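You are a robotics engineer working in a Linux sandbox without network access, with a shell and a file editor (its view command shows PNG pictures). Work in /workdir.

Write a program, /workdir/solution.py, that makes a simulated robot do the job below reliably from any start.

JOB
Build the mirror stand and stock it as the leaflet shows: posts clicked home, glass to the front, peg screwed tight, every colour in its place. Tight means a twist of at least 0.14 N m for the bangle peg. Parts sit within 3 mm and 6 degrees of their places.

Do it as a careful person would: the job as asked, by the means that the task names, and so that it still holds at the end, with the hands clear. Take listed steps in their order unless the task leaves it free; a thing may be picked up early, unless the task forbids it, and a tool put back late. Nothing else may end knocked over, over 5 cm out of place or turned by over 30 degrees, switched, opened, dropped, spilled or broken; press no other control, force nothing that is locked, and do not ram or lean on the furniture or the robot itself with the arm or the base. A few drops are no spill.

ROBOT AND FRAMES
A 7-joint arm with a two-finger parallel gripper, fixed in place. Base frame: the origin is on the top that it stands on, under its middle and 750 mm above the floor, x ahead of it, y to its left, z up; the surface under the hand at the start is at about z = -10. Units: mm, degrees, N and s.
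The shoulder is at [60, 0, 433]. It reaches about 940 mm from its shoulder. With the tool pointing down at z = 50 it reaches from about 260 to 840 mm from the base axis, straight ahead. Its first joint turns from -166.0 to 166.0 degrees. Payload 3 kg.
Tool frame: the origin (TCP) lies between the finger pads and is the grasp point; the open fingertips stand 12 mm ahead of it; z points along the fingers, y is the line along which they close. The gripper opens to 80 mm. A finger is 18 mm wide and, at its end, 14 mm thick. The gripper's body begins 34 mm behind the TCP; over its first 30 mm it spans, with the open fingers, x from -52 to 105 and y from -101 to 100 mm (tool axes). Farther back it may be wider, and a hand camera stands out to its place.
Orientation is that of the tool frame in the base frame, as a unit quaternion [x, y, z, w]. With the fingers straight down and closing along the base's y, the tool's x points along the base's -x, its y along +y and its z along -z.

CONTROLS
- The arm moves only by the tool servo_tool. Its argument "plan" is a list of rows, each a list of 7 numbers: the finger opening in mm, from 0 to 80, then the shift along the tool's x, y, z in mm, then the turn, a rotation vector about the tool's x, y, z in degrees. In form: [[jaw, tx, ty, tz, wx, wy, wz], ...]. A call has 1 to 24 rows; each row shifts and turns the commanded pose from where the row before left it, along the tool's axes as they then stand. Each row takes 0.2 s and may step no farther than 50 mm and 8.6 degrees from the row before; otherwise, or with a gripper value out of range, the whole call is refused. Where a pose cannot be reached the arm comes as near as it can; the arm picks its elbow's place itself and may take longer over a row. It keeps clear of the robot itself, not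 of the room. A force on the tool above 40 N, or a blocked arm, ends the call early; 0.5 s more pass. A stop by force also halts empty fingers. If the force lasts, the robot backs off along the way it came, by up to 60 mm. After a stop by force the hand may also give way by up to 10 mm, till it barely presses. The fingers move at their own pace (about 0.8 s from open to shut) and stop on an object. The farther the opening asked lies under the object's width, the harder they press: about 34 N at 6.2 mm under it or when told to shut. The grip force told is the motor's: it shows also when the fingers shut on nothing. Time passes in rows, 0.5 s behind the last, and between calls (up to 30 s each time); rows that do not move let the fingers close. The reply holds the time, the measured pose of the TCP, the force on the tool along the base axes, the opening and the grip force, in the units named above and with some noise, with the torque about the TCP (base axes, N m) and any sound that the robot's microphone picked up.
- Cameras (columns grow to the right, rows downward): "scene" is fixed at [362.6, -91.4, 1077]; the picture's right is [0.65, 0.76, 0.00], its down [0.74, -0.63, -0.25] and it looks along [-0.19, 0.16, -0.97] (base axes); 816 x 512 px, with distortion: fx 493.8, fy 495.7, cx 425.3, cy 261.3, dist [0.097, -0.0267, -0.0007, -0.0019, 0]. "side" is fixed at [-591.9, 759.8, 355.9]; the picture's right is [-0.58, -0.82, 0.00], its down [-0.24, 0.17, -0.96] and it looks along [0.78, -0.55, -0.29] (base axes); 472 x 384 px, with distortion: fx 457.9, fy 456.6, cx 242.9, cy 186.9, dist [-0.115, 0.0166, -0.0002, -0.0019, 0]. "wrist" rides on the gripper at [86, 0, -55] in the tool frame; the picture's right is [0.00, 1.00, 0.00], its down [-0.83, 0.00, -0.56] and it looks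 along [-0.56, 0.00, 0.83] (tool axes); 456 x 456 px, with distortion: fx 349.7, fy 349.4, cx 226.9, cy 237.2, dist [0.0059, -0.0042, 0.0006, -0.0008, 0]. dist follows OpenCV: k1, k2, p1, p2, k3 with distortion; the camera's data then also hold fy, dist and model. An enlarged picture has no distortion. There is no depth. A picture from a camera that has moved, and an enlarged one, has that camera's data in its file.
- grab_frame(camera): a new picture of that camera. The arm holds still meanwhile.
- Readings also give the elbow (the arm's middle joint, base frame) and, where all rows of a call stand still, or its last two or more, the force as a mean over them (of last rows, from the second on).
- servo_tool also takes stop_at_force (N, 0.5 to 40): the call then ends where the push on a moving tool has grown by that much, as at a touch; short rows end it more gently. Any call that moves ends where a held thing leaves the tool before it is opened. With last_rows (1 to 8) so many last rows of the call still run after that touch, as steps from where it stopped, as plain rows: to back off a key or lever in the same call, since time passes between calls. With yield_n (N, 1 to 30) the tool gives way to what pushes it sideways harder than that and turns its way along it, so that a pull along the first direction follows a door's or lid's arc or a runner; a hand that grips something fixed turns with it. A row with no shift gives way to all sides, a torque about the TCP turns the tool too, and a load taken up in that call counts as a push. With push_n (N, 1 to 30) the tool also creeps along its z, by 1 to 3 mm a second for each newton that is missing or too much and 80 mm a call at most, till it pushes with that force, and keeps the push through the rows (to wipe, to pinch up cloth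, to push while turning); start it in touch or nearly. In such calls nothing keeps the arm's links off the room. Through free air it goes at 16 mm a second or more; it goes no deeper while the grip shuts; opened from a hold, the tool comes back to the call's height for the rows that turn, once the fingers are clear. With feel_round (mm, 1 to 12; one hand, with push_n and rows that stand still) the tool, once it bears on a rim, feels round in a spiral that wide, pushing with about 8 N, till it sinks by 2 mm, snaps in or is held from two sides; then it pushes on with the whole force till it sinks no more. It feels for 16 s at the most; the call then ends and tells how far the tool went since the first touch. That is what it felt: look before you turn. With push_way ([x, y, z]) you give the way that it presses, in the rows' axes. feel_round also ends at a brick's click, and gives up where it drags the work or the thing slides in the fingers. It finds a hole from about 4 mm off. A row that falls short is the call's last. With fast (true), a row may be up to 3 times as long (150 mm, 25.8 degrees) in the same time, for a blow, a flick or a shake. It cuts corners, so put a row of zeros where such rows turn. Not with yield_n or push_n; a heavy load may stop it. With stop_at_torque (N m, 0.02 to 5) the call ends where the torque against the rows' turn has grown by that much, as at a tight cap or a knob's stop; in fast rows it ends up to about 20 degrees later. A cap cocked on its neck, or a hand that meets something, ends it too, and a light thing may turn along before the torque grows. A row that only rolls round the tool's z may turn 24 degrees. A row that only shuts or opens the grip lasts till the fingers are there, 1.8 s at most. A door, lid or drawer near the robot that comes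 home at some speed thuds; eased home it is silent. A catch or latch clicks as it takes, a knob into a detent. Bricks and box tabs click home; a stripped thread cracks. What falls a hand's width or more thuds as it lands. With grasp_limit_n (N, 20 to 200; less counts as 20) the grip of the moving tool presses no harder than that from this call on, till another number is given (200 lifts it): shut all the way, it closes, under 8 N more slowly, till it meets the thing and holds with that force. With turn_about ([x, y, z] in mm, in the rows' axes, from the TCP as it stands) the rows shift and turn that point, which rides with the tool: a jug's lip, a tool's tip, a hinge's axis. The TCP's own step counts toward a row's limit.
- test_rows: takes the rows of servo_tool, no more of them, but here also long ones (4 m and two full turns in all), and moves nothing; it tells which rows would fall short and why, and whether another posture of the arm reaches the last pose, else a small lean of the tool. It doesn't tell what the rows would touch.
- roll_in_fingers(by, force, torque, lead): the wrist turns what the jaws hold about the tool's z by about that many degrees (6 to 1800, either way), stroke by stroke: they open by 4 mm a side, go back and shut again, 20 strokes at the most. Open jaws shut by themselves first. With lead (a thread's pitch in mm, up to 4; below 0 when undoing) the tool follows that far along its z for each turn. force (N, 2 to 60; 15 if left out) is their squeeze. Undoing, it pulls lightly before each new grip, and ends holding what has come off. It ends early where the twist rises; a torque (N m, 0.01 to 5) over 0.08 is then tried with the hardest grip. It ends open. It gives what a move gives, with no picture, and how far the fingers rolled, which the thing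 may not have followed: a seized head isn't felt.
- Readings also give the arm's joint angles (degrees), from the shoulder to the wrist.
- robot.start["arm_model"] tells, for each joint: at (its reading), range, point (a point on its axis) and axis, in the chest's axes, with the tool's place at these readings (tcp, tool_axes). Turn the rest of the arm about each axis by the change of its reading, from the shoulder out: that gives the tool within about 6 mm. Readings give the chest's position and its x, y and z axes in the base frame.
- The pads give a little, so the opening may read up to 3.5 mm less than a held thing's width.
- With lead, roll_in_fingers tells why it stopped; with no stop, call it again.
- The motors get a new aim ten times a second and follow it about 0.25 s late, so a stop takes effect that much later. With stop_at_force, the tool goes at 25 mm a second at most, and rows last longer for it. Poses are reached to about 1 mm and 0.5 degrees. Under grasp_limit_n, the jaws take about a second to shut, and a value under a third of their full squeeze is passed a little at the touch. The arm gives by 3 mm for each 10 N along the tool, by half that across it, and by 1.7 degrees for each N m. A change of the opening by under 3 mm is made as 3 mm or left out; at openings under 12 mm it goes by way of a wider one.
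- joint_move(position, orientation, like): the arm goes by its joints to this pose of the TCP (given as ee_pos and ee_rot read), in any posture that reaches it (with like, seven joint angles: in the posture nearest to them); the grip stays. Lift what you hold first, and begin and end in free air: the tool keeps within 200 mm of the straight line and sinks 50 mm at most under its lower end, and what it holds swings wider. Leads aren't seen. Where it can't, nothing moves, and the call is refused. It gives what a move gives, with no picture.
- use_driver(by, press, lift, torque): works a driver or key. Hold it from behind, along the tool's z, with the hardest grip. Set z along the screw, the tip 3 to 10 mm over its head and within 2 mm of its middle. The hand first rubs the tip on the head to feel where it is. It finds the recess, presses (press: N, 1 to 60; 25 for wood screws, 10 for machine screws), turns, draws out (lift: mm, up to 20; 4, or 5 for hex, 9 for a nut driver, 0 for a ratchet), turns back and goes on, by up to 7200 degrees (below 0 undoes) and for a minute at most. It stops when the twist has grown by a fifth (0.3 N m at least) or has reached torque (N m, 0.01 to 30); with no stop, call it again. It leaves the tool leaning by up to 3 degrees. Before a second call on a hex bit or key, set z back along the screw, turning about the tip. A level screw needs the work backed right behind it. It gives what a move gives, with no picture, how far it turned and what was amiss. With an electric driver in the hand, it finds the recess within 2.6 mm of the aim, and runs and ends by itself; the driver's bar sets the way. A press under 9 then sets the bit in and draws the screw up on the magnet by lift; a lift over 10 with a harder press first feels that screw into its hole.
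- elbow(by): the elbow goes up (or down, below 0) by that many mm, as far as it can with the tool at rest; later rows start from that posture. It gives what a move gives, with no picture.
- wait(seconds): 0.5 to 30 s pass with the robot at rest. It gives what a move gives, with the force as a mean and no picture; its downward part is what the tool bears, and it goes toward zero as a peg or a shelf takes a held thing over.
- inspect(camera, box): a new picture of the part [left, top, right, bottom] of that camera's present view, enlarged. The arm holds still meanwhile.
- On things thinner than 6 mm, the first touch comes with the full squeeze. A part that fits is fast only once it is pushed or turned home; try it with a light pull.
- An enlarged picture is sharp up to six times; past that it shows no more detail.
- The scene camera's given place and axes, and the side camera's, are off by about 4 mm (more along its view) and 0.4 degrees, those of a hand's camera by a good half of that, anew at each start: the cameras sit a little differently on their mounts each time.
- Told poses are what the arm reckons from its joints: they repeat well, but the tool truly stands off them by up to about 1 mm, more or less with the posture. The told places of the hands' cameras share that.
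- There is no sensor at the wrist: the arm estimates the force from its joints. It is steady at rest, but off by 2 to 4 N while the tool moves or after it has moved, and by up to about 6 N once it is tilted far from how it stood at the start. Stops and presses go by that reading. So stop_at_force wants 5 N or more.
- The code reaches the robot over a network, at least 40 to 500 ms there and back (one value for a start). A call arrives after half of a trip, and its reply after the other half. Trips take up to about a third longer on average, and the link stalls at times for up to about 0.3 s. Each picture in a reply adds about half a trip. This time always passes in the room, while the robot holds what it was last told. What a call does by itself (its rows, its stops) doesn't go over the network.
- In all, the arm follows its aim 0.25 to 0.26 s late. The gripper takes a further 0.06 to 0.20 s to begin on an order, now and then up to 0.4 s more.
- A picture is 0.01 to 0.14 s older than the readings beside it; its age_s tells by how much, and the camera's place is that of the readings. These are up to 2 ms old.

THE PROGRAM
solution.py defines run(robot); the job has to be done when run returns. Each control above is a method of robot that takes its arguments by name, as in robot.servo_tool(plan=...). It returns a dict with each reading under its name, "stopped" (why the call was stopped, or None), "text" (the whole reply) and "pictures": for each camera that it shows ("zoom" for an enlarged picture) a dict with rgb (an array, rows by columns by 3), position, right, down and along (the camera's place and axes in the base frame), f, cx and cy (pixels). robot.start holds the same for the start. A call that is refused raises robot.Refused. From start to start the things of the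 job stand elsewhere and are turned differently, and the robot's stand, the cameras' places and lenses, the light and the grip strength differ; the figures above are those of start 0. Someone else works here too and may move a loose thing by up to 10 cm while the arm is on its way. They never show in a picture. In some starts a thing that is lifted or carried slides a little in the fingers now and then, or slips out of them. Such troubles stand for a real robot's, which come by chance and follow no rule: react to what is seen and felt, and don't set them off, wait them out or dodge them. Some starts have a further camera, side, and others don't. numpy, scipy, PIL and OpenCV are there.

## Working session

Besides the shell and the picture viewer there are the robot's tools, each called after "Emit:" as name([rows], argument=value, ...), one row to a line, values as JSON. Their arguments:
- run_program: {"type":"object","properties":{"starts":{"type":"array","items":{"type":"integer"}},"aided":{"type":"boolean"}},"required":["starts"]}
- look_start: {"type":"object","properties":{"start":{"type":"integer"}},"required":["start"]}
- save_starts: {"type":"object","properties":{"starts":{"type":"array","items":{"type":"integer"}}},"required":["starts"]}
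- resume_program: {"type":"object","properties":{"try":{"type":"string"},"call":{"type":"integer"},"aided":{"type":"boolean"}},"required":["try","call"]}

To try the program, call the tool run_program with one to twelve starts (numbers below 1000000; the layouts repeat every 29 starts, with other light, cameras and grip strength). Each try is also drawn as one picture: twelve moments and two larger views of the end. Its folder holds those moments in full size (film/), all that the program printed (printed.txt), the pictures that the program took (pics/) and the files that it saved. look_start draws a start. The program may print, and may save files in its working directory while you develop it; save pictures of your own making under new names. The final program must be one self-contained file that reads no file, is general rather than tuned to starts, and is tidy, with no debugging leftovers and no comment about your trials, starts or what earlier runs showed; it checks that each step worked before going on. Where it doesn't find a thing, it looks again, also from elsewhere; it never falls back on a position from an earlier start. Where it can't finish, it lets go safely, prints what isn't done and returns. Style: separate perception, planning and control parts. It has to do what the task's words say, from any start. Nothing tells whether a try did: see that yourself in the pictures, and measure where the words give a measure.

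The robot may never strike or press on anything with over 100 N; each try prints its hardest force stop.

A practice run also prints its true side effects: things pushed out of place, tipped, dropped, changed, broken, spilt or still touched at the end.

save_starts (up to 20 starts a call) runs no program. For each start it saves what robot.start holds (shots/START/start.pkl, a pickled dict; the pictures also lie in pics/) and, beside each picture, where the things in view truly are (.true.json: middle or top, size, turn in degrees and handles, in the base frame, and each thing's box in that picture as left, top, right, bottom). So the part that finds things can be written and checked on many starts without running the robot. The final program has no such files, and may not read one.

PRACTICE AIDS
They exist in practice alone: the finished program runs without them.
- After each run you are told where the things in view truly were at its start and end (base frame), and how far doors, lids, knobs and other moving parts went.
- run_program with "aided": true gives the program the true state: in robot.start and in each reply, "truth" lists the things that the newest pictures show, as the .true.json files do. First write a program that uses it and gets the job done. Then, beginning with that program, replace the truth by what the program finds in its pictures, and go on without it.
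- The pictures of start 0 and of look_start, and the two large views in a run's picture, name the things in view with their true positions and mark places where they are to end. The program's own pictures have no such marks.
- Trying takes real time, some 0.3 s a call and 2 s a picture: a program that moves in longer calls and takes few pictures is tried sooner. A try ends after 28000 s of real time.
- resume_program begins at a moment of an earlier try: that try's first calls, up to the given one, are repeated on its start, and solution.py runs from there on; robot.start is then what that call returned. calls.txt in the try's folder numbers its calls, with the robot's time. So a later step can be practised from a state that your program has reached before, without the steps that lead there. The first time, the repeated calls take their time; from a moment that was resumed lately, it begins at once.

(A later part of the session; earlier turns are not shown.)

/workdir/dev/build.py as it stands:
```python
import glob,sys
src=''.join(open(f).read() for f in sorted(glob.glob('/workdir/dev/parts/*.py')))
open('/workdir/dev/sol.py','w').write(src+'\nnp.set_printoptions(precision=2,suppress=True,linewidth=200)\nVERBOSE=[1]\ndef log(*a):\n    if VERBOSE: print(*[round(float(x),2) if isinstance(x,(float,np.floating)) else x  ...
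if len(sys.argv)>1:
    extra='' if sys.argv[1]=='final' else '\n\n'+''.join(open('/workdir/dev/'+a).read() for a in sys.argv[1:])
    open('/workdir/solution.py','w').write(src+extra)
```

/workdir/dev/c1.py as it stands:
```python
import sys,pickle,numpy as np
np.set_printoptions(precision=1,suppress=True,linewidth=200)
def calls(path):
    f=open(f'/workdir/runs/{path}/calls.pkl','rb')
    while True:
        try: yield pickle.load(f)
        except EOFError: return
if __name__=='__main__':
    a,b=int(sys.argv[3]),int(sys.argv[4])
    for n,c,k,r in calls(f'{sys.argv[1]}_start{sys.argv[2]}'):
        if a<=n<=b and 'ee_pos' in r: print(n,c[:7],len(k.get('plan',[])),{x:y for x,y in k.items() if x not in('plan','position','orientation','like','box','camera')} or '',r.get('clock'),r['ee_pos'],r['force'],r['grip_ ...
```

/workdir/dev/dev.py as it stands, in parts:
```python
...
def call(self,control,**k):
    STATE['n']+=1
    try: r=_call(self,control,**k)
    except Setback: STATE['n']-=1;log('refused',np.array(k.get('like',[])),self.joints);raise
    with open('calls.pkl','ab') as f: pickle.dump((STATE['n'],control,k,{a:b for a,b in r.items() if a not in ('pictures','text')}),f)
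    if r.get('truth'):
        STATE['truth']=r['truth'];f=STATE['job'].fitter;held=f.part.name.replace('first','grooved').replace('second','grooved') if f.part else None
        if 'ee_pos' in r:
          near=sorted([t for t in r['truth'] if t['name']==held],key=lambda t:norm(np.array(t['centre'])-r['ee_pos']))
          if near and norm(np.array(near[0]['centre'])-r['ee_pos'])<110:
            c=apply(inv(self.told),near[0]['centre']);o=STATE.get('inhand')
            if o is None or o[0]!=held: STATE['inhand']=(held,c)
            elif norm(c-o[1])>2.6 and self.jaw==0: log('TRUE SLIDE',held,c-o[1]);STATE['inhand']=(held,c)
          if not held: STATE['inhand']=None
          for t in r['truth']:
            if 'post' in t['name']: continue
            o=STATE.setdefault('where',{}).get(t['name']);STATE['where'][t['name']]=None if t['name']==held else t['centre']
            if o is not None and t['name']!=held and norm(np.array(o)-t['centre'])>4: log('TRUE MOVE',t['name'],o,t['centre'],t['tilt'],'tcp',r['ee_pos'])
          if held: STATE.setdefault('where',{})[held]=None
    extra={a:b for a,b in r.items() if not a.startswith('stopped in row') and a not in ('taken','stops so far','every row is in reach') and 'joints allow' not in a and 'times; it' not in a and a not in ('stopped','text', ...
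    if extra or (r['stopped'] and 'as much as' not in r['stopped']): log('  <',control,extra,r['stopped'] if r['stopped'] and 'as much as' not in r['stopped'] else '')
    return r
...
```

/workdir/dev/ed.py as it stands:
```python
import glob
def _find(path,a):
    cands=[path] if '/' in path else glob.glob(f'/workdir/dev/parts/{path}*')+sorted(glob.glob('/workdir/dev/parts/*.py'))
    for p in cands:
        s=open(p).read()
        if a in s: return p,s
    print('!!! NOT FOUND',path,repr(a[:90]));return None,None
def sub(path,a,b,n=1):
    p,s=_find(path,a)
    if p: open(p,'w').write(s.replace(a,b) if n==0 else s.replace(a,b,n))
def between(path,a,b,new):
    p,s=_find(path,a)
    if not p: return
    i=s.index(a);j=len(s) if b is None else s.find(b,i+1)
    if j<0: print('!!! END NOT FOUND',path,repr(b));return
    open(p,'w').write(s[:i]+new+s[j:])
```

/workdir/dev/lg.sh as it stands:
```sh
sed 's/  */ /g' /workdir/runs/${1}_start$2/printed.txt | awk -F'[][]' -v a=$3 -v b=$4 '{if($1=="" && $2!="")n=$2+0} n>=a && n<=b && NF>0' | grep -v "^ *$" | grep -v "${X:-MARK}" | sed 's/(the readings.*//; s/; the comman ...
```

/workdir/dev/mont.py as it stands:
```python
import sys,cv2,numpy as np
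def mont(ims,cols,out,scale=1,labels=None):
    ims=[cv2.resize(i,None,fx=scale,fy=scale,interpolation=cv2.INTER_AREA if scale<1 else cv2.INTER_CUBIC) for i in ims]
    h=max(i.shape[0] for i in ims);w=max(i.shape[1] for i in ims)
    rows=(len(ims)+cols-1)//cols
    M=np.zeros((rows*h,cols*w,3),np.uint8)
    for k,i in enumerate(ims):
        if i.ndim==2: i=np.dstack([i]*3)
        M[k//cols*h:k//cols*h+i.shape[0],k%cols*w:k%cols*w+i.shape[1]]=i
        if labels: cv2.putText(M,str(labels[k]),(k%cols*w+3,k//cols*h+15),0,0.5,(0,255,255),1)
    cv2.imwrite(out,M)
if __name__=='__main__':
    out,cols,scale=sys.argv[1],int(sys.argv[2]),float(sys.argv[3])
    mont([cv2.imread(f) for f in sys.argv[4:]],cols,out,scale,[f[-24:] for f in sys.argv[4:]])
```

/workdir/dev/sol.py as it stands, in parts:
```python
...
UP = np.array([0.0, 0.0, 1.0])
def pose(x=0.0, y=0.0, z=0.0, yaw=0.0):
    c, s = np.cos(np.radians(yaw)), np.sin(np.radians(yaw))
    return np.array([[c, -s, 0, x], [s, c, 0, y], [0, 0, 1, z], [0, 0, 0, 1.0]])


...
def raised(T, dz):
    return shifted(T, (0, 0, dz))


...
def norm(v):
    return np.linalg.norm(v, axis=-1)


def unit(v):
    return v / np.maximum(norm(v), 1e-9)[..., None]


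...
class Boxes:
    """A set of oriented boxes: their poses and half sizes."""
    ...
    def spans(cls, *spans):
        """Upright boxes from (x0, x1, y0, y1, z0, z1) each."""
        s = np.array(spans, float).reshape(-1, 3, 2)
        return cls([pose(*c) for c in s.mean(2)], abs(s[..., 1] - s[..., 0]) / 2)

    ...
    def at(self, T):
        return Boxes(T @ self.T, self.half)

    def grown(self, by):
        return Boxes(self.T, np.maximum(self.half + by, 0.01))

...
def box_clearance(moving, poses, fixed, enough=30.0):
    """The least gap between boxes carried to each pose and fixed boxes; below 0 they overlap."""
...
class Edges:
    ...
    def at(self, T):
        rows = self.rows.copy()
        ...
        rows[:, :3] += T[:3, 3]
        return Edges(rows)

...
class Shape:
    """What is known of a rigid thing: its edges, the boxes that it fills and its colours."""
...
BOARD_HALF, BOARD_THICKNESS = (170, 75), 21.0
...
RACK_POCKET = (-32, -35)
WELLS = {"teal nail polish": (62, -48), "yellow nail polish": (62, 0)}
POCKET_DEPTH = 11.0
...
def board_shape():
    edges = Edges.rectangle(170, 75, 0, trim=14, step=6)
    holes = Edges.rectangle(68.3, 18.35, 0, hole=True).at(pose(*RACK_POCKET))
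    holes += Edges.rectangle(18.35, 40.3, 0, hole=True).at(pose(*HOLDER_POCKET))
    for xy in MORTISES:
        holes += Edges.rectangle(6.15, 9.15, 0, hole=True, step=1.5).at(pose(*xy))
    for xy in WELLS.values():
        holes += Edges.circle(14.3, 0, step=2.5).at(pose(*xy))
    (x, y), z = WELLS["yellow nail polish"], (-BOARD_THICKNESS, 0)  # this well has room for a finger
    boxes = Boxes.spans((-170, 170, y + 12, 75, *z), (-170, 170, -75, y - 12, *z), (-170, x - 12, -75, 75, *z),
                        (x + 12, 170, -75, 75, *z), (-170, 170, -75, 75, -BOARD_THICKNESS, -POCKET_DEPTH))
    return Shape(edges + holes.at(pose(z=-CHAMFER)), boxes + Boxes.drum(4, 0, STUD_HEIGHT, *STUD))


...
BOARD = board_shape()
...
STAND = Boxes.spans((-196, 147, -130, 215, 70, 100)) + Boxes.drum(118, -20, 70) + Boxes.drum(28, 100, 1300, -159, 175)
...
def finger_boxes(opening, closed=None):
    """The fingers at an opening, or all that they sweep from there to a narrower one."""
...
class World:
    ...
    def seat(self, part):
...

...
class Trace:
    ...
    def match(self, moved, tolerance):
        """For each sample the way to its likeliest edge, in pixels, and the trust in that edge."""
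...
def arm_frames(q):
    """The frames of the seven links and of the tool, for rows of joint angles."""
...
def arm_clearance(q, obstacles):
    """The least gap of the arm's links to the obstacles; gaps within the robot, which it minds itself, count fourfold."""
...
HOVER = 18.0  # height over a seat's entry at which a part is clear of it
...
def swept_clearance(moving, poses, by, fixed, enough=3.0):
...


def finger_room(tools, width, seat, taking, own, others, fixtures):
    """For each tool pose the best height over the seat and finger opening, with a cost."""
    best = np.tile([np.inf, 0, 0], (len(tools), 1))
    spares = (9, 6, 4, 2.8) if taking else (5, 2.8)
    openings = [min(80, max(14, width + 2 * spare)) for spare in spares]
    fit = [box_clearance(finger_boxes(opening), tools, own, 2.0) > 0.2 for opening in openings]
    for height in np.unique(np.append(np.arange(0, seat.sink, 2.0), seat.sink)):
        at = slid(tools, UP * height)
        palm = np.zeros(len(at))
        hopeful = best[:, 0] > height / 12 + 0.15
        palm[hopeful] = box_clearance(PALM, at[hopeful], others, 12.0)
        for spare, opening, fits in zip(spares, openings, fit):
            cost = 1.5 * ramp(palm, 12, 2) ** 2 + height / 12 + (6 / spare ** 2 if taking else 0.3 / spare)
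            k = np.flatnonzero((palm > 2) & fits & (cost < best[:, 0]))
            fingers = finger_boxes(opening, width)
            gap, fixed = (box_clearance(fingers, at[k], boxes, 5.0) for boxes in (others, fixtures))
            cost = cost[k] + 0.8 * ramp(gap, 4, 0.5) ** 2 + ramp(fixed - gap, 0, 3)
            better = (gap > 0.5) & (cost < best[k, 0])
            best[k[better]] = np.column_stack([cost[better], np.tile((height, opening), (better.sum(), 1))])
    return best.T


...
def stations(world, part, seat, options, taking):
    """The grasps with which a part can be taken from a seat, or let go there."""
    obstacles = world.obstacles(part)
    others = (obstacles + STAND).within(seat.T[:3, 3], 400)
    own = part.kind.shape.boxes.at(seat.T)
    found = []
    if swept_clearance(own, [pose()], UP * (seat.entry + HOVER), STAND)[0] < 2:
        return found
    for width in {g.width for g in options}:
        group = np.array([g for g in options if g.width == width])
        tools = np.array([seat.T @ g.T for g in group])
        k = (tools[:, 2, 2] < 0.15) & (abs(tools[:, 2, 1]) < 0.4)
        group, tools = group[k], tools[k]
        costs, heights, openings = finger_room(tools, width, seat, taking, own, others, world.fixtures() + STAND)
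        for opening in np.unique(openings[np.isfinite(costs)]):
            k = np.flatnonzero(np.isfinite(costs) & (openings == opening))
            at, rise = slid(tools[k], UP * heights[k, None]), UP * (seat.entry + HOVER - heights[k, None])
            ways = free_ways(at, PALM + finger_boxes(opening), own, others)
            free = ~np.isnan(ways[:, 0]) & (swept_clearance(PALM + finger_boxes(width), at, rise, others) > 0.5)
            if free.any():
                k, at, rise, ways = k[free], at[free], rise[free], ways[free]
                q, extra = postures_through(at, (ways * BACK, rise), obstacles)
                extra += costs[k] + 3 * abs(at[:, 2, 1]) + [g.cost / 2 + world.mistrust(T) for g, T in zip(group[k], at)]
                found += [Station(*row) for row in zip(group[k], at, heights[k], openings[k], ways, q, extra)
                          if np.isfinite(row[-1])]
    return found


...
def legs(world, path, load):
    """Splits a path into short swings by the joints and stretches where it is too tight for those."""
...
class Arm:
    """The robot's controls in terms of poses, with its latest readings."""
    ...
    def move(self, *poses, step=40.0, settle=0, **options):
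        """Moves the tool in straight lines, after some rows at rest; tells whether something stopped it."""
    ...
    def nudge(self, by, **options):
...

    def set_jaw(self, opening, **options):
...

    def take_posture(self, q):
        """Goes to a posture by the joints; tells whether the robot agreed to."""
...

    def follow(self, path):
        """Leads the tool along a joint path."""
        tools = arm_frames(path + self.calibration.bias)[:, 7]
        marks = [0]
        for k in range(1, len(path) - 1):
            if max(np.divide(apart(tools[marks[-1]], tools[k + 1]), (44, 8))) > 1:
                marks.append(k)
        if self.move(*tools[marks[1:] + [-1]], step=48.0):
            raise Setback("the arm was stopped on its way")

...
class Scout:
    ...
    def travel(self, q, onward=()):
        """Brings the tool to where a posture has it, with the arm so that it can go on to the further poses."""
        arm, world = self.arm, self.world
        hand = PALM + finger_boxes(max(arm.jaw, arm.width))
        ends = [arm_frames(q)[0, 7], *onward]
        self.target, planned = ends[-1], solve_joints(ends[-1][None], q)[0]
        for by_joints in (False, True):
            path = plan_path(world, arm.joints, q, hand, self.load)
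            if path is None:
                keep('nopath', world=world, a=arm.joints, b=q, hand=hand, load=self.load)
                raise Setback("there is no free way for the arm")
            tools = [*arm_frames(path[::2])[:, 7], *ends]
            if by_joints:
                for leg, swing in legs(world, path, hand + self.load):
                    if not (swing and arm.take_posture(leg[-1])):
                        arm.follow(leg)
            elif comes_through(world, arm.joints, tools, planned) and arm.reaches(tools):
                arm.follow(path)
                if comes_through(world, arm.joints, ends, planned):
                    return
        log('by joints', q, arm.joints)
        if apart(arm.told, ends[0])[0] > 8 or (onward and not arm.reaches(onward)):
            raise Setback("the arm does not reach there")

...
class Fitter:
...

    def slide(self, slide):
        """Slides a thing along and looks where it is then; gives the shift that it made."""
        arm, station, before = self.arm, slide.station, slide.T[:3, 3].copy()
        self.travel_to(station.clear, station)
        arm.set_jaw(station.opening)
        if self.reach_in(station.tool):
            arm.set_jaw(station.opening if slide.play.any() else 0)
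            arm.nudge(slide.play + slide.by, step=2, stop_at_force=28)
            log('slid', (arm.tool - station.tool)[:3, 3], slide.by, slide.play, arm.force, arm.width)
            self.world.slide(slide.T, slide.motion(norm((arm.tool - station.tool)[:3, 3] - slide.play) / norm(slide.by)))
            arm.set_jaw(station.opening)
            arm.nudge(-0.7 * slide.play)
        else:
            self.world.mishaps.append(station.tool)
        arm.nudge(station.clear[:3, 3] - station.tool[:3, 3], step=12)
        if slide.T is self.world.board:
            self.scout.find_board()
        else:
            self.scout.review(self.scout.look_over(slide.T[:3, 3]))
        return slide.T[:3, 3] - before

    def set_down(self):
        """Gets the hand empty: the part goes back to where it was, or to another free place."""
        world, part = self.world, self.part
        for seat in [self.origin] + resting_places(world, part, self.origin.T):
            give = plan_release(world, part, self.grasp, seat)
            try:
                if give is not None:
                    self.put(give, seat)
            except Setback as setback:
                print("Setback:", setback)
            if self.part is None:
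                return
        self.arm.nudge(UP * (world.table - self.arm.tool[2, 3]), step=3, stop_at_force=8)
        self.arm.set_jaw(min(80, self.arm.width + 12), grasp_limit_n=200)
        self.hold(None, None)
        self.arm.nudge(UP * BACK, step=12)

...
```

Emit:
resume_program(try="032_start0", call=60, aided=true)

```text
start 0: the program crashed; ended at 130 s after 1 calls; force stops 0; side effects: none; picture: runs/033_start0/film.png
truly, at the start (base frame, mm): mirror middle [65.0, 486.0, 58.0], turned -62.0 degrees; top rail middle [-98.0, 400.0, 10.0], turned -62.0 degrees; bangle middle [523.0, -55.0, 4.0], turned -51.0 degrees; lipstick rack middle [325.0, -93.0, 10.0], turned -51.0 degrees; brush holder middle [227.0, -199.0, 13.0], turned 37.0 degrees; red lipstick middle [441.0, -16.0, 32.0], turned -85.0 degrees; pink lipstick middle [436.0, 123.0, 26.0], turned 117.0 degrees; orange lipstick middle [354.0, 2.0, 32.0], turned 160.0 degrees; purple lipstick middle [384.0, -65.0, 32.0], turned -104.0 degrees; teal nail polish middle [392.0, 19.0, 29.0], turned -51.0 degrees; yellow nail polish middle [431.0, -129.0, 29.0], turned 7.0 degrees; black powder brush middle [442.0, 60.0, 58.0], turned -51.0 degrees; white blusher brush middle [477.0, 18.0, 58.0], turned -51.0 degrees; grooved post middle [-52.0, 492.0, 70.0], turned -62.0 degrees; grooved post middle [-23.0, 440.0, 70.0], turned -62.0 degrees; bangle peg middle [9.0, 378.0, 22.0], turned 118.0 degrees
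truly, at the end (base frame, mm): mirror middle [65.0, 486.0, 58.0], turned -62.0 degrees; top rail middle [-98.0, 400.0, 10.0], turned -62.0 degrees; bangle middle [523.0, -55.0, 4.0], turned -51.0 degrees; lipstick rack middle [325.0, -93.0, 10.0], turned -51.0 degrees; brush holder middle [227.0, -199.0, 13.0], turned 37.0 degrees; red lipstick middle [441.0, -16.0, 32.0], turned -85.0 degrees; pink lipstick middle [436.0, 123.0, 26.0], turned 117.0 degrees; orange lipstick middle [354.0, 2.0, 32.0], turned 160.0 degrees; purple lipstick middle [384.0, -65.0, 32.0], turned -104.0 degrees; teal nail polish middle [392.0, 19.0, 29.0], turned -51.0 degrees; yellow nail polish middle [431.0, -129.0, 29.0], turned 7.0 degrees; black powder brush middle [442.0, 60.0, 58.0], turned -51.0 degrees; white blusher brush middle [477.0, 18.0, 58.0], turned -51.0 degrees; grooved post middle [-52.0, 492.0, 70.0], turned -62.0 degrees; grooved post middle [-23.0, 440.0, 70.0], turned -62.0 degrees; bangle peg middle [9.0, 378.0, 22.0], turned 118.0 degrees
Traceback (most recent call last):
  File "<string>", line 6, in run
  File "solution.py", line 2723, in call
    STATE['truth']=r['truth'];f=STATE['job'].fitter;held=f.part.name.replace('first','grooved').replace('second','grooved') if f.part else None
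                                ~~~~~^^^^^^^
KeyError: 'job'
```

Emit:
resume_program(try="032_start0", call=60)

```text
start 0: the program ran to its end; ended at 153 s after 19 calls; force stops 0; side effects: mirror base is still touched; picture: runs/034_start0/film.png
truly, at the start (base frame, mm): mirror middle [65.0, 486.0, 58.0], turned -62.0 degrees; top rail middle [-98.0, 400.0, 10.0], turned -62.0 degrees; bangle middle [523.0, -55.0, 4.0], turned -51.0 degrees; lipstick rack middle [325.0, -93.0, 10.0], turned -51.0 degrees; brush holder middle [227.0, -199.0, 13.0], turned 37.0 degrees; red lipstick middle [441.0, -16.0, 32.0], turned -85.0 degrees; pink lipstick middle [436.0, 123.0, 26.0], turned 117.0 degrees; orange lipstick middle [354.0, 2.0, 32.0], turned 160.0 degrees; purple lipstick middle [384.0, -65.0, 32.0], turned -104.0 degrees; teal nail polish middle [392.0, 19.0, 29.0], turned -51.0 degrees; yellow nail polish middle [431.0, -129.0, 29.0], turned 7.0 degrees; black powder brush middle [442.0, 60.0, 58.0], turned -51.0 degrees; white blusher brush middle [477.0, 18.0, 58.0], turned -51.0 degrees; grooved post middle [-52.0, 492.0, 70.0], turned -62.0 degrees; grooved post middle [-23.0, 440.0, 70.0], turned -62.0 degrees; bangle peg middle [9.0, 378.0, 22.0], turned 118.0 degrees
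truly, at the end (base frame, mm): mirror middle [65.0, 486.0, 58.0], turned -62.0 degrees; top rail middle [-98.0, 400.0, 10.0], turned -62.0 degrees; bangle middle [523.0, -55.0, 4.0], turned -51.0 degrees; lipstick rack middle [325.0, -93.0, 10.0], turned -51.0 degrees; brush holder middle [227.0, -199.0, 13.0], turned 37.0 degrees; red lipstick middle [441.0, -16.0, 32.0], turned -85.0 degrees; pink lipstick middle [436.0, 123.0, 26.0], turned 117.0 degrees; orange lipstick middle [354.0, 2.0, 32.0], turned 160.0 degrees; purple lipstick middle [384.0, -65.0, 32.0], turned -104.0 degrees; teal nail polish middle [392.0, 19.0, 29.0], turned -51.0 degrees; yellow nail polish middle [431.0, -129.0, 29.0], turned 7.0 degrees; black powder brush middle [442.0, 60.0, 58.0], turned -51.0 degrees; white blusher brush middle [477.0, 18.0, 58.0], turned -51.0 degrees; grooved post middle [-52.0, 492.0, 70.0], turned -62.0 degrees; grooved post middle [-23.0, 440.0, 70.0], turned -62.0 degrees; bangle peg middle [9.0, 378.0, 22.0], turned 118.0 degrees
3 2.7 -0.2 -1.8 0.4 [-0.09, -0.28, 0.2]
6 5.1 -0.4 -1.3 0.1 [-0.08, -0.16, -0.06]
9 8.8 -0.7 -1.7 -0.1 [-0.15, -0.11, 0.21]
12 10.0 -0.6 -4.7 0.5 [-0.21, 0.03, 0.14]
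15 11.5 0.3 -9.6 3.2 [-0.23, -0.04, -0.04]
18 13.1 0.3 -12.0 6.9 [-0.3, -0.12, 0.02]
21 15.1 0.6 -13.1 7.9 [-0.28, -0.09, 0.23]
24 18.4 0.7 -11.9 6.3 [-0.3, -0.18, 0.02]
27 22.0 1.5 -12.1 10.4 [-0.21, -0.15, -0.04]
30 24.1 1.2 -14.1 10.1 [-0.03, -0.25, -0.1]
33 28.0 1.0 -12.3 5.7 [-0.12, -0.04, -0.1]
36 30.1 1.2 -14.2 9.9 [-0.2, -0.08, 0.1]
39 33.4 1.1 -12.8 9.4 [-0.08, -0.19, 0.01]
42 36.9 1.2 -14.6 11.0 [-0.19, -0.25, 0.07]
```

```bash
cd /workdir/dev && echo '{"aided":1,"setbacks":8}' > cfg.json; python3 - <<'EOF'
from ed import *
between('20','    (x, y), z = WELLS["yellow nail polish"], (-BOARD','    return Shape(edges + holes','''    (x, y), z = RACK_POCKET, (-BOARD_THICKNESS, 0)
    boxes = Boxes.spans((-170, 170, y + 18.3, 75, *z), (-170, 170, -75, y - 18.3, *z), (-170, x - 68.3, -75, 75, *z),
                        (x + 68.3, 170, -75, 75, *z), (-170, 170, -75, 75, -BOARD_THICKNESS, -POCKET_DEPTH))
''')
sub('64','''            arm.nudge(slide.play + slide.by, step=2, stop_at_force=28)
''','''            self.shove(slide.play + slide.by, 3.0 if slide.T is self.world.board else 36.0)
''')
sub('64','''    def slide(self, slide):''','''    def shove(self, by, stroke):
        """Moves the hand on stroke by stroke, for as long as what it pushes gives way."""
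        arm, start, way = self.arm, self.arm.tool, unit(by)
        for _ in range(3 + int(1.5 * norm(by) / stroke)):
            left = norm(by) - (arm.tool - start)[:3, 3] @ way
            if left < 1.5 or norm(arm.force) > 30:
                return
            arm.nudge(min(left, stroke) * way, step=1.6, stop_at_force=20)

    def slide(self, slide):''')
EOF
python3 build.py; cat > d8.py <<'EOF'
from vis import *
import re
rows=[]
for f in sorted(glob.glob('/workdir/runs/0[23]*/printed.txt')):
    for l in open(f):
        m=re.match(r'\[\d+\] refused \[([^\]]+)\] \[([^\]]+)\]',l)
        if m: rows.append((f.split('/')[3],np.array(m[1].split(),float),np.array(m[2].split(),float)))
for n,q,now in rows: print(n,q.round(),now.round(),(arm_clearance(q,Boxes.spans((5000,5001,0,1,0,1)))/4).round(1),arm_frames(q)[0,7,:3,3].round())
EOF
python3 d8.py; python3 c1.py 032 20 672 684 j | cut -c1-150; grep "== white" ../runs/032_start20/printed.txt | sed 's/  */ /g'
```

```text
022_start16 [  5. -11.  -0. 163.   0.  28.   5.] [-53. -78.  81. 170.  80.  79. -43.] [15.] [420.  33. 250.]
024_start16 [-96.  28. 106. 172. -61.  32. -55.] [-110.   48.  127.  172.  -48.   54.  -62.] [-24.6] [308. 137. 209.]
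024_start16 [-84.  20.  93. 171. -64.  23. -52.] [-104.   22.  116.  173.  -51.   25.  -62.] [-35.3] [308. 137. 184.]
024_start16 [-96.  28. 106. 172. -61.  32. -55.] [-110.   48.  127.  172.  -48.   54.  -61.] [-24.6] [308. 137. 209.]
024_start16 [-84.  20.  93. 171. -64.  23. -52.] [-103.   22.  115.  173.  -51.   26.  -62.] [-35.3] [308. 137. 184.]
024_start16 [-103.   34.  114.  173.  -57.   37.  -57.] [-112.   51.  131.  171.  -44.   57.  -63.] [-13.4] [308. 137. 229.]
024_start16 [-84.  20.  93. 171. -64.  23. -52.] [-105.   31.  118.  173.  -54.   34.  -60.] [-35.3] [308. 137. 184.]
024_start16 [-96.  28. 106. 172. -61.  32. -55.] [-110.   48.  127.  172.  -48.   54.  -61.] [-24.6] [308. 137. 209.]
024_start16 [-84.  20.  93. 171. -64.  23. -52.] [-105.   21.  118.  174.  -48.   24.  -64.] [-35.3] [308. 137. 184.]
024_start16 [-103.   34.  114.  173.  -57.   37.  -57.] [-112.   51.  131.  171.  -44.   57.  -64.] [-13.4] [308. 137. 229.]
024_start16 [-84.  20.  93. 171. -64.  23. -52.] [-105.   31.  118.  173.  -53.   35.  -60.] [-35.3] [308. 137. 184.]
024_start16 [-96.  28. 106. 172. -61.  32. -55.] [-110.   48.  127.  172.  -48.   54.  -61.] [-24.6] [308. 137. 209.]
024_start16 [-88.  23.  98. 171. -63.  26. -53.] [-103.   22.  116.  173.  -51.   26.  -62.] [-33.1] [308. 137. 191.]
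024_start16 [-103.   25.  109.  157.  -13.   66.  -75.] [-79.  -1.  62. 146.  -0.  69. -76.] [15.] [321.  73. 258.]
024_start16 [-124.   52.  151.  168.  -26.   63.  -74.] [ -53.  -20.   65.  156.   27.   71. -110.] [15.] [308. 137. 369.]
024_start16 [-112.   47.  129.  172.  -46.   52.  -63.] [   1.  -52.   30.  168.   26.   63. -115.] [15.] [308. 137. 289.]
024_start16 [-96.  28. 106. 172. -61.  32. -55.] [   2.  -40.   36.  174.   32.   44. -117.] [-24.6] [308. 137. 209.]
024_start16 [-88.  23.  98. 171. -63.  26. -53.] [  -3.  -39.   44.  174.   39.   42. -121.] [-33.1] [308. 137. 191.]
024_start16 [-113.   35.  128.  157.  -10.   70.  -88.] [ -97.    1.   86.  150.    8.   66. -110.] [15.] [321. 120. 327.]
024_start16 [-123.   55.  155.  161.  -21.   73.  -75.] [ -42.  -40.   58.  154.   39.   86. -135.] [15.] [308. 137. 429.]
024_start16 [-124.   52.  151.  168.  -26.   63.  -74.] [   1.  -56.   25.  161.   21.   73. -115.] [15.] [308. 137. 369.]
024_start16 [-112.   47.  129.  172.  -46.   52.  -63.] [   2.  -52.   28.  168.   25.   62. -115.] [15.] [308. 137. 289.]
024_start16 [-96.  28. 106. 172. -61.  32. -55.] [   2.  -40.   36.  174.   32.   45. -117.] [-24.6] [308. 137. 209.]
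024_start16 [-84.  20.  93. 171. -64.  23. -52.] [  -3.  -39.   43.  174.   39.   43. -120.] [-35.3] [308. 137. 184.]
024_start16 [-96.  28. 106. 172. -61.  32. -55.] [-110.   48.  127.  172.  -48.   54.  -61.] [-24.6] [308. 137. 209.]
024_start16 [-84.  20.  93. 171. -64.  23. -52.] [-103.   22.  116.  173.  -52.   25.  -61.] [-35.3] [308. 137. 184.]
024_start16 [-103.   34.  114.  173.  -57.   37.  -57.] [-112.   51.  131.  171.  -44.   57.  -64.] [-13.4] [308. 137. 229.]
024_start16 [-84.  20.  93. 171. -64.  23. -52.] [-106.   31.  118.  173.  -53.   35.  -60.] [-35.3] [308. 137. 184.]
027_start3 [ 139.   10.  -58.  142. -126.  -15.  -16.] [119.   3. -35. 137. -84.  11. -16.] [15.] [ 31. 421. 251.]
027_start3 [ 150.   15.  -70.  145. -153.  -32.  -16.] [116.  -1. -34. 161. -53.  -4. -94.] [15.] [ 69. 294. 239.]
027_start3 [ 132.   24.  -66.  150. -129.  -29.  -52.] [ 126.  -27.  -50.  173.  -41.   32. -138.] [15.] [118. 282. 189.]
030_start13 [  -4.   10.  -65.  144. -126.  -15. -183.] [ -26.    2.  -41.  139.  -84.   12. -183.] [15.] [ 284. -342.  250.]
030_start13 [  48.   31.  -89.  168. -108.  -32. -198.] [  40.   16.  -82.  163. -131.  -22. -176.] [-32.1] [258. -94. 187.]
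030_start20 [  34.  -24.  -29.  132.   90.  -21. -182.] [  -3.  -42.  -33.  175.  107.   -8. -197.] [15.] [ 582. -136.  609.]
030_start20 [  47.    2.   -9.  144.   42.  -10. -171.] [  40.  -18.  -24.  119.   86.  -24. -178.] [15.] [551. 281. 377.]
030_start20 [ 12.  -3. -19. 146.   4. -11.  61.] [ -2.   8. -11. 168.  17.   4. 103.] [15.] [628. -71. 413.]
030_start36 [ 62. -75.  15. 107.  19. 123.  17.] [ 64. -66.   8.  98.   7. 124.  14.] [15.] [-89.  77. 789.]
032_start20 [ -2.  18.  77. 150. 126. -24. -19.] [ 22.   8.  49. 143.  84.   6. -19.] [15.] [216. 291. 218.]
032_start20 [ -8.  21.  84. 153. 138. -32. -19.] [ 18. -12.  58. 171.  54.  10.  63.] [15.] [177. 241. 226.]
032_start20 [  5.  20.  72. 156. 131. -26.  -9.] [ 14. -36.  71. 174.  65.  37.  69.] [15.] [171. 229. 191.]
032_start20 [  -2.   18.   77.  150.  126.  -24. -139.] [  23.    8.   48.  143.   85.    6. -140.] [15.] [216. 291. 218.]
032_start20 [  -8.   21.   84.  153.  138.  -32. -139.] [ 18. -13.  58. 170.  55.  11. -58.] [15.] [177. 241. 226.]
032_start20 [   2.   20.   75.  156.  132.  -27. -131.] [ 15. -36.  70. 174.  64.  38. -50.] [15.] [172. 231. 197.]
032_start20 [ -2.  18.  77. 150. 126. -24.  41.] [ 21.   8.  51. 143.  84.   5.  42.] [15.] [216. 291. 218.]
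032_start20 [ -8.  21.  84. 153. 138. -32.  41.] [ 12. -14.  65. 170.  60.  12. 118.] [15.] [177. 241. 226.]
032_start20 [  5.  20.  72. 156. 131. -26.  51.] [  6. -34.  78. 171.  72.  33. 119.] [15.] [171. 229. 191.]
032_start42 [  24.   -1.  -13.  153. -110.    5.   65.] [  18.    2.  -12.  162. -153.  -17.   66.] [15.] [453. 141. 254.]
032_start42 [  74.   27. -115.  158.   15.   76.   28.] [ 35. -12. -72. 158.  -5.  75.  51.] [15.] [ 213. -175.  272.]
032_start42 [ 100.   57. -143.  158.   31.   76.   10.] [ 15. -25. -64. 157. -23.  79.  66.] [15.] [ 298. -185.  424.]
032_start42 [  99.   49. -131.  167.   42.   59.    7.] [  6. -58. -39. 157. -33.  77.  68.] [15.] [ 298. -185.  324.]
032_start42 [  94.   32. -119.  170.   49.   39.    5.] [  6. -50. -50. 167. -42.  60.  70.] [15.] [ 298. -185.  244.]
032_start42 [  80.   15. -105.  170.   46.   20.    7.] [ 11. -34. -63. 170. -50.  40.  72.] [15.] [ 298. -185.  193.]
032_start42 [ 67.   9. -93. 170.  41.  14.  10.] [ 25. -15. -77. 170. -47.  21.  70.] [15.] [ 298. -185.  179.]
032_start42 [ -13.   19.  -64.  145. -124.  -22. -142.] [ -32.    8.  -41.  140.  -82.    7. -143.] [15.] [ 224. -333.  215.]
672 servo_t 1  1123.3 [539.6, -11.5, 173.7] [-1.4, -0.8, -1.1] 20.3 [-15.8  18.2  12.6 141.5  -9.9  19.6 -25.2]  
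673 joint_m 0  1124.6 [540.0, -11.4, 252.4] [-1.7, 1.7, -1.6] 20.3 [-18.4   6.   16.7 142.2  -2.3  30.7 -30.6]  
674 joint_m 0  1126.7 [490.5, 246.3, 346.5] [-0.5, 0.2, -2.1] 20.3 [ 18.3  -2.6  11.8 135.1  -1.2  47.1 -24.8]  
675 joint_m 0  1128.8 [289.1, 429.0, 451.3] [-0.7, 0.0, -0.7] 20.3 [ 58.9 -11.4   3.  128.4   0.4  62.9 -19.3]  
676 joint_m 0  1129.8 [271.3, 435.6, 457.6] [-0.4, -1.1, -1.1] 20.3 [ 59.8 -12.1   4.2 128.1   0.8  63.9 -19.2]  
677 joint_m 0  1131.6 [238.0, 513.8, 368.2] [-1.6, -0.6, -1.8] 20.3 [ 43.4  -2.   24.5 135.7  42.   34.2 -18.6]  
678 joint_m 0  1133.6 [270.9, 459.4, 273.0] [-1.5, -0.8, -1.8] 20.3 [ 21.8   7.9  49.4 142.9  84.1   5.9 -18.6]  
679 servo_t 7  1136.0 [214.9, 291.5, 218.1] [-1.3, 0.4, -1.5] 20.3 [ 18.5 -12.1  58.3 170.6  53.8   9.9  63.2]  
680 servo_t 2  1137.3 [184.0, 249.4, 223.5] [0.1, -0.4, -1.4] 20.3 [ 14.2 -36.2  70.7 173.8  64.6  36.9  69.1]  
681 servo_t 1  1138.3 [184.1, 248.9, 223.4] [0.8, -0.3, -1.7] 20.3 [ 14.4 -36.3  70.5 173.9  64.7  36.9  68.9]  
682 servo_t 1  1139.2 [184.2, 248.9, 223.4] [0.6, -0.3, -1.7] 20.3 [ 14.3 -36.3  70.5 173.9  64.7  36.9  68.9]  
684 servo_t 24  1145.1 [542.4, 72.2, 279.6] [-0.1, 1.7, -0.3] 20.3 [-21.2   3.8  29.4 140.   -2.5  35.7  -8.2]  
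[659] == white blusher brush 0.08 2.2 lean 0.0 [ 0. 0. 114.] h 0.0 [ -3.27 27.33 1.65 139.11 0. 12.28 -32.58] [ 58.61 17.74 23.41 161.91 103.95 -7.16 25.34]
[695] == white blusher brush 0.08 2.2 lean 0.0 [ 0. 0. 114.] h 0.0 [ -1.5 27.19 0.25 139.5 0. 11.88 -11.61] [ 58.61 17.74 23.41 161.91 103.95 -7.16 -94.66]
[732] == white blusher brush 0.08 2.2 lean 0.0 [ 0. 0. 114.] h 0.0 [ -1.72 27.19 0.36 139.59 0. 11.74 -11.72] [ 58.61 17.74 23.41 161.91 103.95 -7.16 85.34]
```

```bash
cd /workdir/dev && cat > x4.py <<'EOF'
def run(robot):
    arm=Arm(robot)
    def go(q):
        q=np.array(q,float);T=arm_frames(q)[0,7]
        try:
            r=robot.joint_move(position=T[:3,3].tolist(),orientation=Rotation.from_matrix(T[:3,:3]).as_quat().tolist(),like=q.tolist());arm.reading=r
            print(q.round(),'->',(arm.joints-q).round())
        except robot.Refused as e: print(q.round(),'REFUSED',e)
    arm.move(raised(arm.tool,130))
    for q in ([59.8,-12.1,4.2,128.1,0.8,63.9,-19.2],[43.4,-2,24.5,135.7,42,34.2,-18.6]): go(q)
    a,b,c=np.array([[21.8,7.9,49.4,142.9,84.1,5.9,-18.6],[-1.84,18.26,76.85,150.44,125.91,-23.98,-18.65],[4.53,20.1,72.4,156.43,130.56,-25.53,-9.25]])
    go(a);go(b)
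    for t in np.linspace(0,1,7)[1:]: go(a+t*(b-a))
    go(c)
EOF
echo '{"script":"x4.py"}' > cfg.json; python3 build.py dev.py
```

```text
(no output)
```

Emit:
run_program(starts=[20], aided=true)

```text
start 20: the program crashed; ended at 2 s after 1 calls; force stops 0; side effects: none; picture: runs/035_start20/film.png
truly, at the start (base frame, mm): mirror middle [78.0, 432.0, 65.0], turned -45.0 degrees; top rail middle [-52.0, 300.0, 17.0], turned -45.0 degrees; bangle middle [595.0, -76.0, 11.0], turned -44.0 degrees; lipstick rack middle [404.0, -137.0, 17.0], turned -44.0 degrees; brush holder middle [498.0, -198.0, 26.0], turned -44.0 degrees; red lipstick middle [387.0, -59.0, 39.0], turned -88.0 degrees; pink lipstick middle [555.0, -155.0, 39.0], turned -173.0 degrees; orange lipstick middle [478.0, -274.0, 33.0], turned 148.0 degrees; purple lipstick middle [543.0, -112.0, 39.0], turned -72.0 degrees; teal nail polish middle [456.0, -18.0, 36.0], turned -44.0 degrees; yellow nail polish middle [499.0, -60.0, 36.0], turned -44.0 degrees; black powder brush middle [497.0, 95.0, 8.0], turned -111.0 degrees; white blusher brush middle [541.0, -10.0, 65.0], turned -44.0 degrees; grooved post middle [-35.0, 403.0, 77.0], turned -45.0 degrees; grooved post middle [8.0, 361.0, 77.0], turned -45.0 degrees; bangle peg middle [49.0, 296.0, 23.0], turned -18.0 degrees
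truly, at the end (base frame, mm): mirror middle [78.0, 432.0, 65.0], turned -45.0 degrees; top rail middle [-52.0, 300.0, 17.0], turned -45.0 degrees; bangle middle [595.0, -76.0, 11.0], turned -44.0 degrees; lipstick rack middle [404.0, -137.0, 17.0], turned -44.0 degrees; brush holder middle [498.0, -198.0, 26.0], turned -44.0 degrees; red lipstick middle [387.0, -59.0, 39.0], turned -88.0 degrees; pink lipstick middle [555.0, -155.0, 39.0], turned -173.0 degrees; orange lipstick middle [478.0, -274.0, 33.0], turned 148.0 degrees; purple lipstick middle [543.0, -112.0, 39.0], turned -72.0 degrees; teal nail polish middle [456.0, -18.0, 36.0], turned -44.0 degrees; yellow nail polish middle [499.0, -60.0, 36.0], turned -44.0 degrees; black powder brush middle [497.0, 95.0, 8.0], turned -111.0 degrees; white blusher brush middle [541.0, -10.0, 65.0], turned -44.0 degrees; grooved post middle [-35.0, 403.0, 77.0], turned -45.0 degrees; grooved post middle [8.0, 361.0, 77.0], turned -45.0 degrees; bangle peg middle [49.0, 296.0, 23.0], turned -18.0 degrees
Traceback (most recent call last):
  File "<string>", line 9, in run
  File "solution.py", line 2026, in move
    stopped = self.call("servo_tool", plan=self.rows(part), **options)["stopped"]
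              ~~~~~~~~~^^^^^^^^^^^^^^^^^^^^^^^^^^^^^^^^^^^^^^^^^^^^^^^
  File "solution.py", line 2732, in call
    STATE['truth']=r['truth'];f=STATE['job'].fitter;held=f.part.name.replace('first','grooved').replace('second','grooved') if f.part else None
                                ~~~~~^^^^^^^
KeyError: 'job'
```

```bash
cd /workdir/dev && sed -i "s/    if r.get('truth'):/    if r.get('truth') and 'job' in STATE:/" dev.py && sed -i "s/except Setback: STATE\['n'\]-=1;log('refused',np.array(k.get('like',\[\])),self.joints);raise/except Setback as e: STATE['n']-=1;log('refused',np.array(k.get('like',[])),self.joints,str(e)[24:120]);raise/" dev.py && python3 build.py dev.py
```

```text
(no output)
```

Emit:
resume_program(try="035_start20", call=0, aided=true)

```text
refused: call: 1 to 1 in that try
```

Emit:
resume_program(try="035_start20", call=1)

```text
start 20: the program ran to its end; ended at 19 s after 12 calls; force stops 0; side effects: none; picture: runs/036_start20/film.png
truly, at the start (base frame, mm): mirror middle [78.0, 432.0, 65.0], turned -45.0 degrees; top rail middle [-52.0, 300.0, 17.0], turned -45.0 degrees; bangle middle [595.0, -76.0, 11.0], turned -44.0 degrees; lipstick rack middle [404.0, -137.0, 17.0], turned -44.0 degrees; brush holder middle [498.0, -198.0, 26.0], turned -44.0 degrees; red lipstick middle [387.0, -59.0, 39.0], turned -88.0 degrees; pink lipstick middle [555.0, -155.0, 39.0], turned -173.0 degrees; orange lipstick middle [478.0, -274.0, 33.0], turned 148.0 degrees; purple lipstick middle [543.0, -112.0, 39.0], turned -72.0 degrees; teal nail polish middle [456.0, -18.0, 36.0], turned -44.0 degrees; yellow nail polish middle [499.0, -60.0, 36.0], turned -44.0 degrees; black powder brush middle [497.0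, 95.0, 8.0], turned -111.0 degrees; white blusher brush middle [541.0, -10.0, 65.0], turned -44.0 degrees; grooved post middle [-35.0, 403.0, 77.0], turned -45.0 degrees; grooved post middle [8.0, 361.0, 77.0], turned -45.0 degrees; bangle peg middle [49.0, 296.0, 23.0], turned -18.0 degrees
truly, at the end (base frame, mm): mirror middle [78.0, 432.0, 65.0], turned -45.0 degrees; top rail middle [-52.0, 300.0, 17.0], turned -45.0 degrees; bangle middle [595.0, -76.0, 11.0], turned -44.0 degrees; lipstick rack middle [404.0, -137.0, 17.0], turned -44.0 degrees; brush holder middle [498.0, -198.0, 26.0], turned -44.0 degrees; red lipstick middle [387.0, -59.0, 39.0], turned -88.0 degrees; pink lipstick middle [555.0, -155.0, 39.0], turned -173.0 degrees; orange lipstick middle [478.0, -274.0, 33.0], turned 148.0 degrees; purple lipstick middle [543.0, -112.0, 39.0], turned -72.0 degrees; teal nail polish middle [456.0, -18.0, 36.0], turned -44.0 degrees; yellow nail polish middle [499.0, -60.0, 36.0], turned -44.0 degrees; black powder brush middle [497.0, 95.0, 8.0], turned -111.0 degrees; white blusher brush middle [541.0, -10.0, 65.0], turned -44.0 degrees; grooved post middle [-35.0, 403.0, 77.0], turned -45.0 degrees; grooved post middle [8.0, 361.0, 77.0], turned -45.0 degrees; bangle peg middle [49.0, 296.0, 23.0], turned -18.0 degrees
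[ 60. -12.   4. 128.   1.  64. -19.] -> [-2. -0.  2.  0.  0.  0. -1.]
[ 43.  -2.  24. 136.  42.  34. -19.] -> [ 3.  0. -3.  0.  0. -0.  0.]
[ 22.   8.  49. 143.  84.   6. -19.] -> [ 1. -0. -1.  0.  0.  0. -0.]
[ -2.  18.  77. 150. 126. -24. -19.] -> [-1.  1.  1.  0. -1. -0.  1.]
[ 18.  10.  54. 144.  91.   1. -19.] -> [ 1. -0. -1. -0.  0.  0. -0.]
[ 14.  11.  59. 145.  98.  -4. -19.] -> [ 0.  0. -0. -1.  3. -0. -3.]
[ 10.  13.  63. 147. 105.  -9. -19.] -> [ 3. -2. -3.  1. -1.  1.  2.]
[  6.  15.  68. 148. 112. -14. -19.] -> [-3.  1.  3.  1. -4. -1.  3.]
[  2.  17.  72. 149. 119. -19. -19.] -> [-0.  0.  0.  0. -2. -0.  2.]
[ -2.  18.  77. 150. 126. -24. -19.] -> [-0.  0.  1.  0. -2. -0.  2.]
[  5.  20.  72. 156. 131. -26.  -9.] -> [-1. -0.  1.  1. -1.  0.  2.]
```

```bash
cd /workdir/dev && sed -i '/arm.move(raised/d; /for q in (\[59.8/d; s/    go(a);go(b)/    go(b)/' x4.py && python3 build.py dev.py
```

```text
(no output)
```

Emit:
resume_program(try="032_start20", call=678)

```text
start 20: the program ran to its end; ended at 1141 s after 8 calls; force stops 0; side effects: white brush is still touched; picture: runs/037_start20/film.png
truly, at the start (base frame, mm): mirror middle [78.0, 432.0, 65.0], turned -45.0 degrees; top rail middle [-52.0, 300.0, 17.0], turned -45.0 degrees; bangle middle [595.0, -76.0, 11.0], turned -44.0 degrees; lipstick rack middle [404.0, -137.0, 17.0], turned -44.0 degrees; brush holder middle [498.0, -198.0, 26.0], turned -44.0 degrees; red lipstick middle [387.0, -59.0, 39.0], turned -88.0 degrees; pink lipstick middle [555.0, -155.0, 39.0], turned -173.0 degrees; orange lipstick middle [478.0, -274.0, 33.0], turned 148.0 degrees; purple lipstick middle [543.0, -112.0, 39.0], turned -72.0 degrees; teal nail polish middle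 [456.0, -18.0, 36.0], turned -44.0 degrees; yellow nail polish middle [499.0, -60.0, 36.0], turned -44.0 degrees; black powder brush middle [497.0, 95.0, 8.0], turned -111.0 degrees; white blusher brush middle [541.0, -10.0, 65.0], turned -44.0 degrees; grooved post middle [-35.0, 403.0, 77.0], turned -45.0 degrees; grooved post middle [8.0, 361.0, 77.0], turned -45.0 degrees; bangle peg middle [49.0, 296.0, 23.0], turned -18.0 degrees
truly, at the end (base frame, mm): mirror middle [330.0, 191.0, 81.0], turned -48.0 degrees; top rail middle [331.0, 190.0, 150.0], turned 131.0 degrees; bangle middle [355.0, 44.0, 27.0], turned 58.0 degrees; lipstick rack middle [242.0, 154.0, 21.0], turned -48.0 degrees; brush holder middle [184.0, 241.0, 30.0], turned 132.0 degrees; red lipstick middle [209.0, 191.0, 47.0], turned -49.0 degrees; pink lipstick middle [232.0, 167.0, 47.0], turned 132.0 degrees; orange lipstick middle [253.0, 142.0, 47.0], turned -138.0 degrees; purple lipstick middle [275.0, 118.0, 47.0], turned -139.0 degrees; teal nail polish middle [295.0, 77.0, 40.0], turned -106.0 degrees; yellow nail polish middle [331.0, 108.0, 40.0], turned -97.0 degrees; black powder brush middle [497.0, 95.0, 8.0], turned -111.0 degrees; white blusher brush middle [173.0, 230.0, 139.0], turned -125.0 degrees; grooved post middle [273.0, 257.0, 81.0], turned -48.0 degrees; grooved post middle [390.0, 125.0, 81.0], turned -49.0 degrees; bangle peg middle [354.0, 44.0, 45.0], turned 43.0 degrees
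[ -2.  18.  77. 150. 126. -24. -19.] REFUSED it found no way there; nothing moved
[ 18.  10.  54. 144.  91.   1. -19.] -> [ 1. -0. -1.  0.  0.  0. -0.]
[ 14.  11.  59. 145.  98.  -4. -19.] -> [ 2. -1. -2.  0. -1.  1.  1.]
[ 10.  13.  63. 147. 105.  -9. -19.] -> [ 2. -1. -2.  1. -2.  1.  2.]
[  6.  15.  68. 148. 112. -14. -19.] -> [-2.  0.  2.  1. -4. -1.  4.]
[  2.  17.  72. 149. 119. -19. -19.] -> [-1.  0.  1.  0. -1. -0.  1.]
[ -2.  18.  77. 150. 126. -24. -19.] -> [-0.  1.  1.  0. -1. -1.  1.]
[  5.  20.  72. 156. 131. -26.  -9.] -> [-1.  0.  1.  0. -1. -0.  1.]
```

```bash
cd /workdir/dev && echo '{"aided":1,"setbacks":8}' > cfg.json; python3 - <<'EOF'
from ed import *
sub('60','''    def follow(self, path):''','''    def swing(self, path):
        """Goes along a straight joint path by the joints, in shorter swings where the robot refuses."""
        if self.take_posture(path[-1]):
            return
        if len(path) < 3:
            self.follow(path)
        else:
            self.swing(path[:len(path) // 2 + 1])
            self.swing(path[len(path) // 2:])

    def follow(self, path):''')
sub('62','''                for leg, swing in legs(world, path, hand + self.load):
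                    if not (swing and arm.take_posture(leg[-1])):
                        arm.follow(leg)
''','''                for leg, roomy in legs(world, path, hand + self.load):
                    (arm.swing if roomy else arm.follow)(leg)
''')
sub('52','''    fit = [box_clearance(finger_boxes(opening), tools, own, 2.0) > 0.2 for opening in openings]''','''    fit = [box_clearance(finger_boxes(opening), tools, own, 2.0) > 0.2 for opening in openings]''')
sub('52','''    own = part.kind.shape.boxes.at(seat.T)
    found = []
    if swept_clearance(own, [pose()], UP * (seat.entry + HOVER), STAND)[0] < 2:
        return found
''','''    own = part.kind.shape.boxes.at(seat.T)
    found = []
    if swept_clearance(own, [pose()], UP * (seat.entry + HOVER), STAND)[0] < 2:
        return found
    if part.T is None:  # it is in the hand, so the fingers are known to fit it
        own = own.grown(-1.9)
''')
sub('64','arm.set_jaw(min(80, self.arm.width + 12), grasp','arm.set_jaw(np.clip(self.arm.width + 7, 14, 80), grasp')
EOF
bash lg.sh 032 20 756 960 | grep -v "relocate\|board\|sink\|above" | cut -c1-150
```

```text
[756] < servo_tool {'out of reach, approached as far as the arm can': "row 1 (row 1: the arm would meet the robot's body; short by 31.0 mm and 4.0 deg
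[756] offset [29. 42.53 35.95] [-1.42 5.78 -5.16]
[756] by joints [ 7.39 19.89 69.84 157.19 128.76 -24.18 53.09] [ 6.3 -34.2 77.5 170.8 72.1 32.8 118.9]
Setback: the arm does not reach there
[758] < servo_tool {'heard': 'thud'} stopped in row 9: the held thing left the tool
[758] offset [-1.56 -0.46 -1.23] [0.51 0.3 0.33]
Setback: the arm was stopped on its way
The white blusher brush has slipped out of the hand.
Setback: the hand is empty
[771] spot white blusher brush 0.51 [586.98 95.87 4.05 -0.6 0.8 0.06]
[777] spot white blusher brush 0.52 [468.73 232.59 7.74 0.52 -0.85 0.11]
[777] == slide [493.46 -89.65 3.3 ] [ 65.11 -54.64 0. ]
[785] at grasp False [-0.45 0.09 -0.14] [-0.13 0.15 0.2 ]
[788] slid [ 64.48 -56.94 -0.52] [ 65.11 -54.64 0. ] [0. 0. 0.] [-1. 0.3 -1.9] 22.0
[801] tray moved 0.79 3.9 0.42
[801] == slide [554.17 70.75 0.26] [-32.06 -78.72 0. ]
[809] at grasp False [ 0.55 -0.36 -0.2 ] [-0.03 0.4 -0.05]
[811] TRUE MOVE black powder brush [497.0, 95.0, 8.0] [484.0, 74.0, 8.0] 85 tcp [512.7, 67.9, 12.1]
[812] TRUE MOVE black powder brush [484.0, 74.0, 8.0] [468.0, 61.0, 8.0] 85 tcp [496.0, 27.7, 10.7]
[812] slid [-34.65 -84.69 -2.23] [-32.06 -78.72 0. ] [-2.26 -5.56 0. ] [ 1.4 -0.3 -2.3] 0.0
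[835] spot black powder brush 0.75 [469.11 59.33 7.15 -0.15 0.98 0.09]
[844] spot white blusher brush 0.0 None
[849] by joints [ 17.4 -43.86 43.67 167.68 41.61 53.55 85.03] [ 18. -43.6 43. 167.8 41.2 53.3 85.4]
[856] spot white blusher brush 0.0 None
[865] spot white blusher brush 0.46 [583.32 95.97 4.18 -0.64 0.77 0.06]
[871] spot white blusher brush 0.53 [467.44 233. 12.48 0.51 -0.86 0.02]
[871] == slide [477.85 -1.77 1.17] [-64.28 -9.63 0. ]
[879] at grasp False [-0.21 -0.69 -0.18] [ 0.21 -0.13 -0.14]
[881] TRUE MOVE black powder brush [468.0, 61.0, 8.0] [457.0, 63.0, 8.0] 85 tcp [451.3, 14.7, 13.5]
[882] TRUE MOVE black powder brush [457.0, 63.0, 8.0] [456.0, 58.0, 9.0] 85 tcp [428.8, 10.1, 13.8]
[882] slid [-69.74 -11.95 0.56] [-64.28 -9.63 0. ] [-5.93 -0.89 0. ] [ 2.1 -3. -3.5] 0.0
[884] TRUE MOVE black powder brush [456.0, 58.0, 9.0] [454.0, 62.0, 9.0] 85 tcp [431.0, 11.1, 13.8]
[904] spot black powder brush 0.73 [453.16 61.7 6.33 0.75 0.65 0.09]
[904] == black powder brush 2.73 1.21 lean 60.0 [ -2.6 0. 112.5] h 0.0 [ 24.47 45.7 -8.21 123.35 -7.27 34.3 -16.32] [ 62.88 32.17 11.08 135.37 -29.47 
[908] check black powder brush 0.79 0.86 0.87 [0.27 0.23 0.29] [ 0.11 -0.12 -0.14]
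[914] at grasp False [ 0.17 -0.65 0.1 ] [ 0.24 0.29 -0.11]
[915] grip 30.1 30 28.6 [-0.36 0.13 -3.2 ]
[918] < servo_tool {} stopped in row 4: the held thing left the tool
[918] offset [-0.41 -0.09 -1.11] [ 0.04 -0.19 -0.05]
Setback: the arm was stopped on its way
The black powder brush has slipped out of the hand.
[929] spot black powder brush 0.79 [460.69 61.73 7.83 0.74 0.67 0.08]
[929] == black powder brush 2.5 1.83 lean 90.0 [ -3. 0. 111.] h 0.0 [ -2.71 45.8 3.38 131.92 -59.85 -1.15 17.24] [ 79.59 49.84 4.78 120.51 -34.48 100.
[934] check black powder brush 0.79 0.86 0.8 [0.24 0.05 0.18] [ 0.09 -0.09 0.18]
[940] at grasp False [ 0.53 -0.03 0.21] [-0.04 0.54 0.19]
[941] grip 30.4 30 28.8 [ 0.38 -0.49 -2.98]
[948] held 0.81 [-0.26 -0.09 -0.7 ] [ 0. 0.1 -0.03]
```

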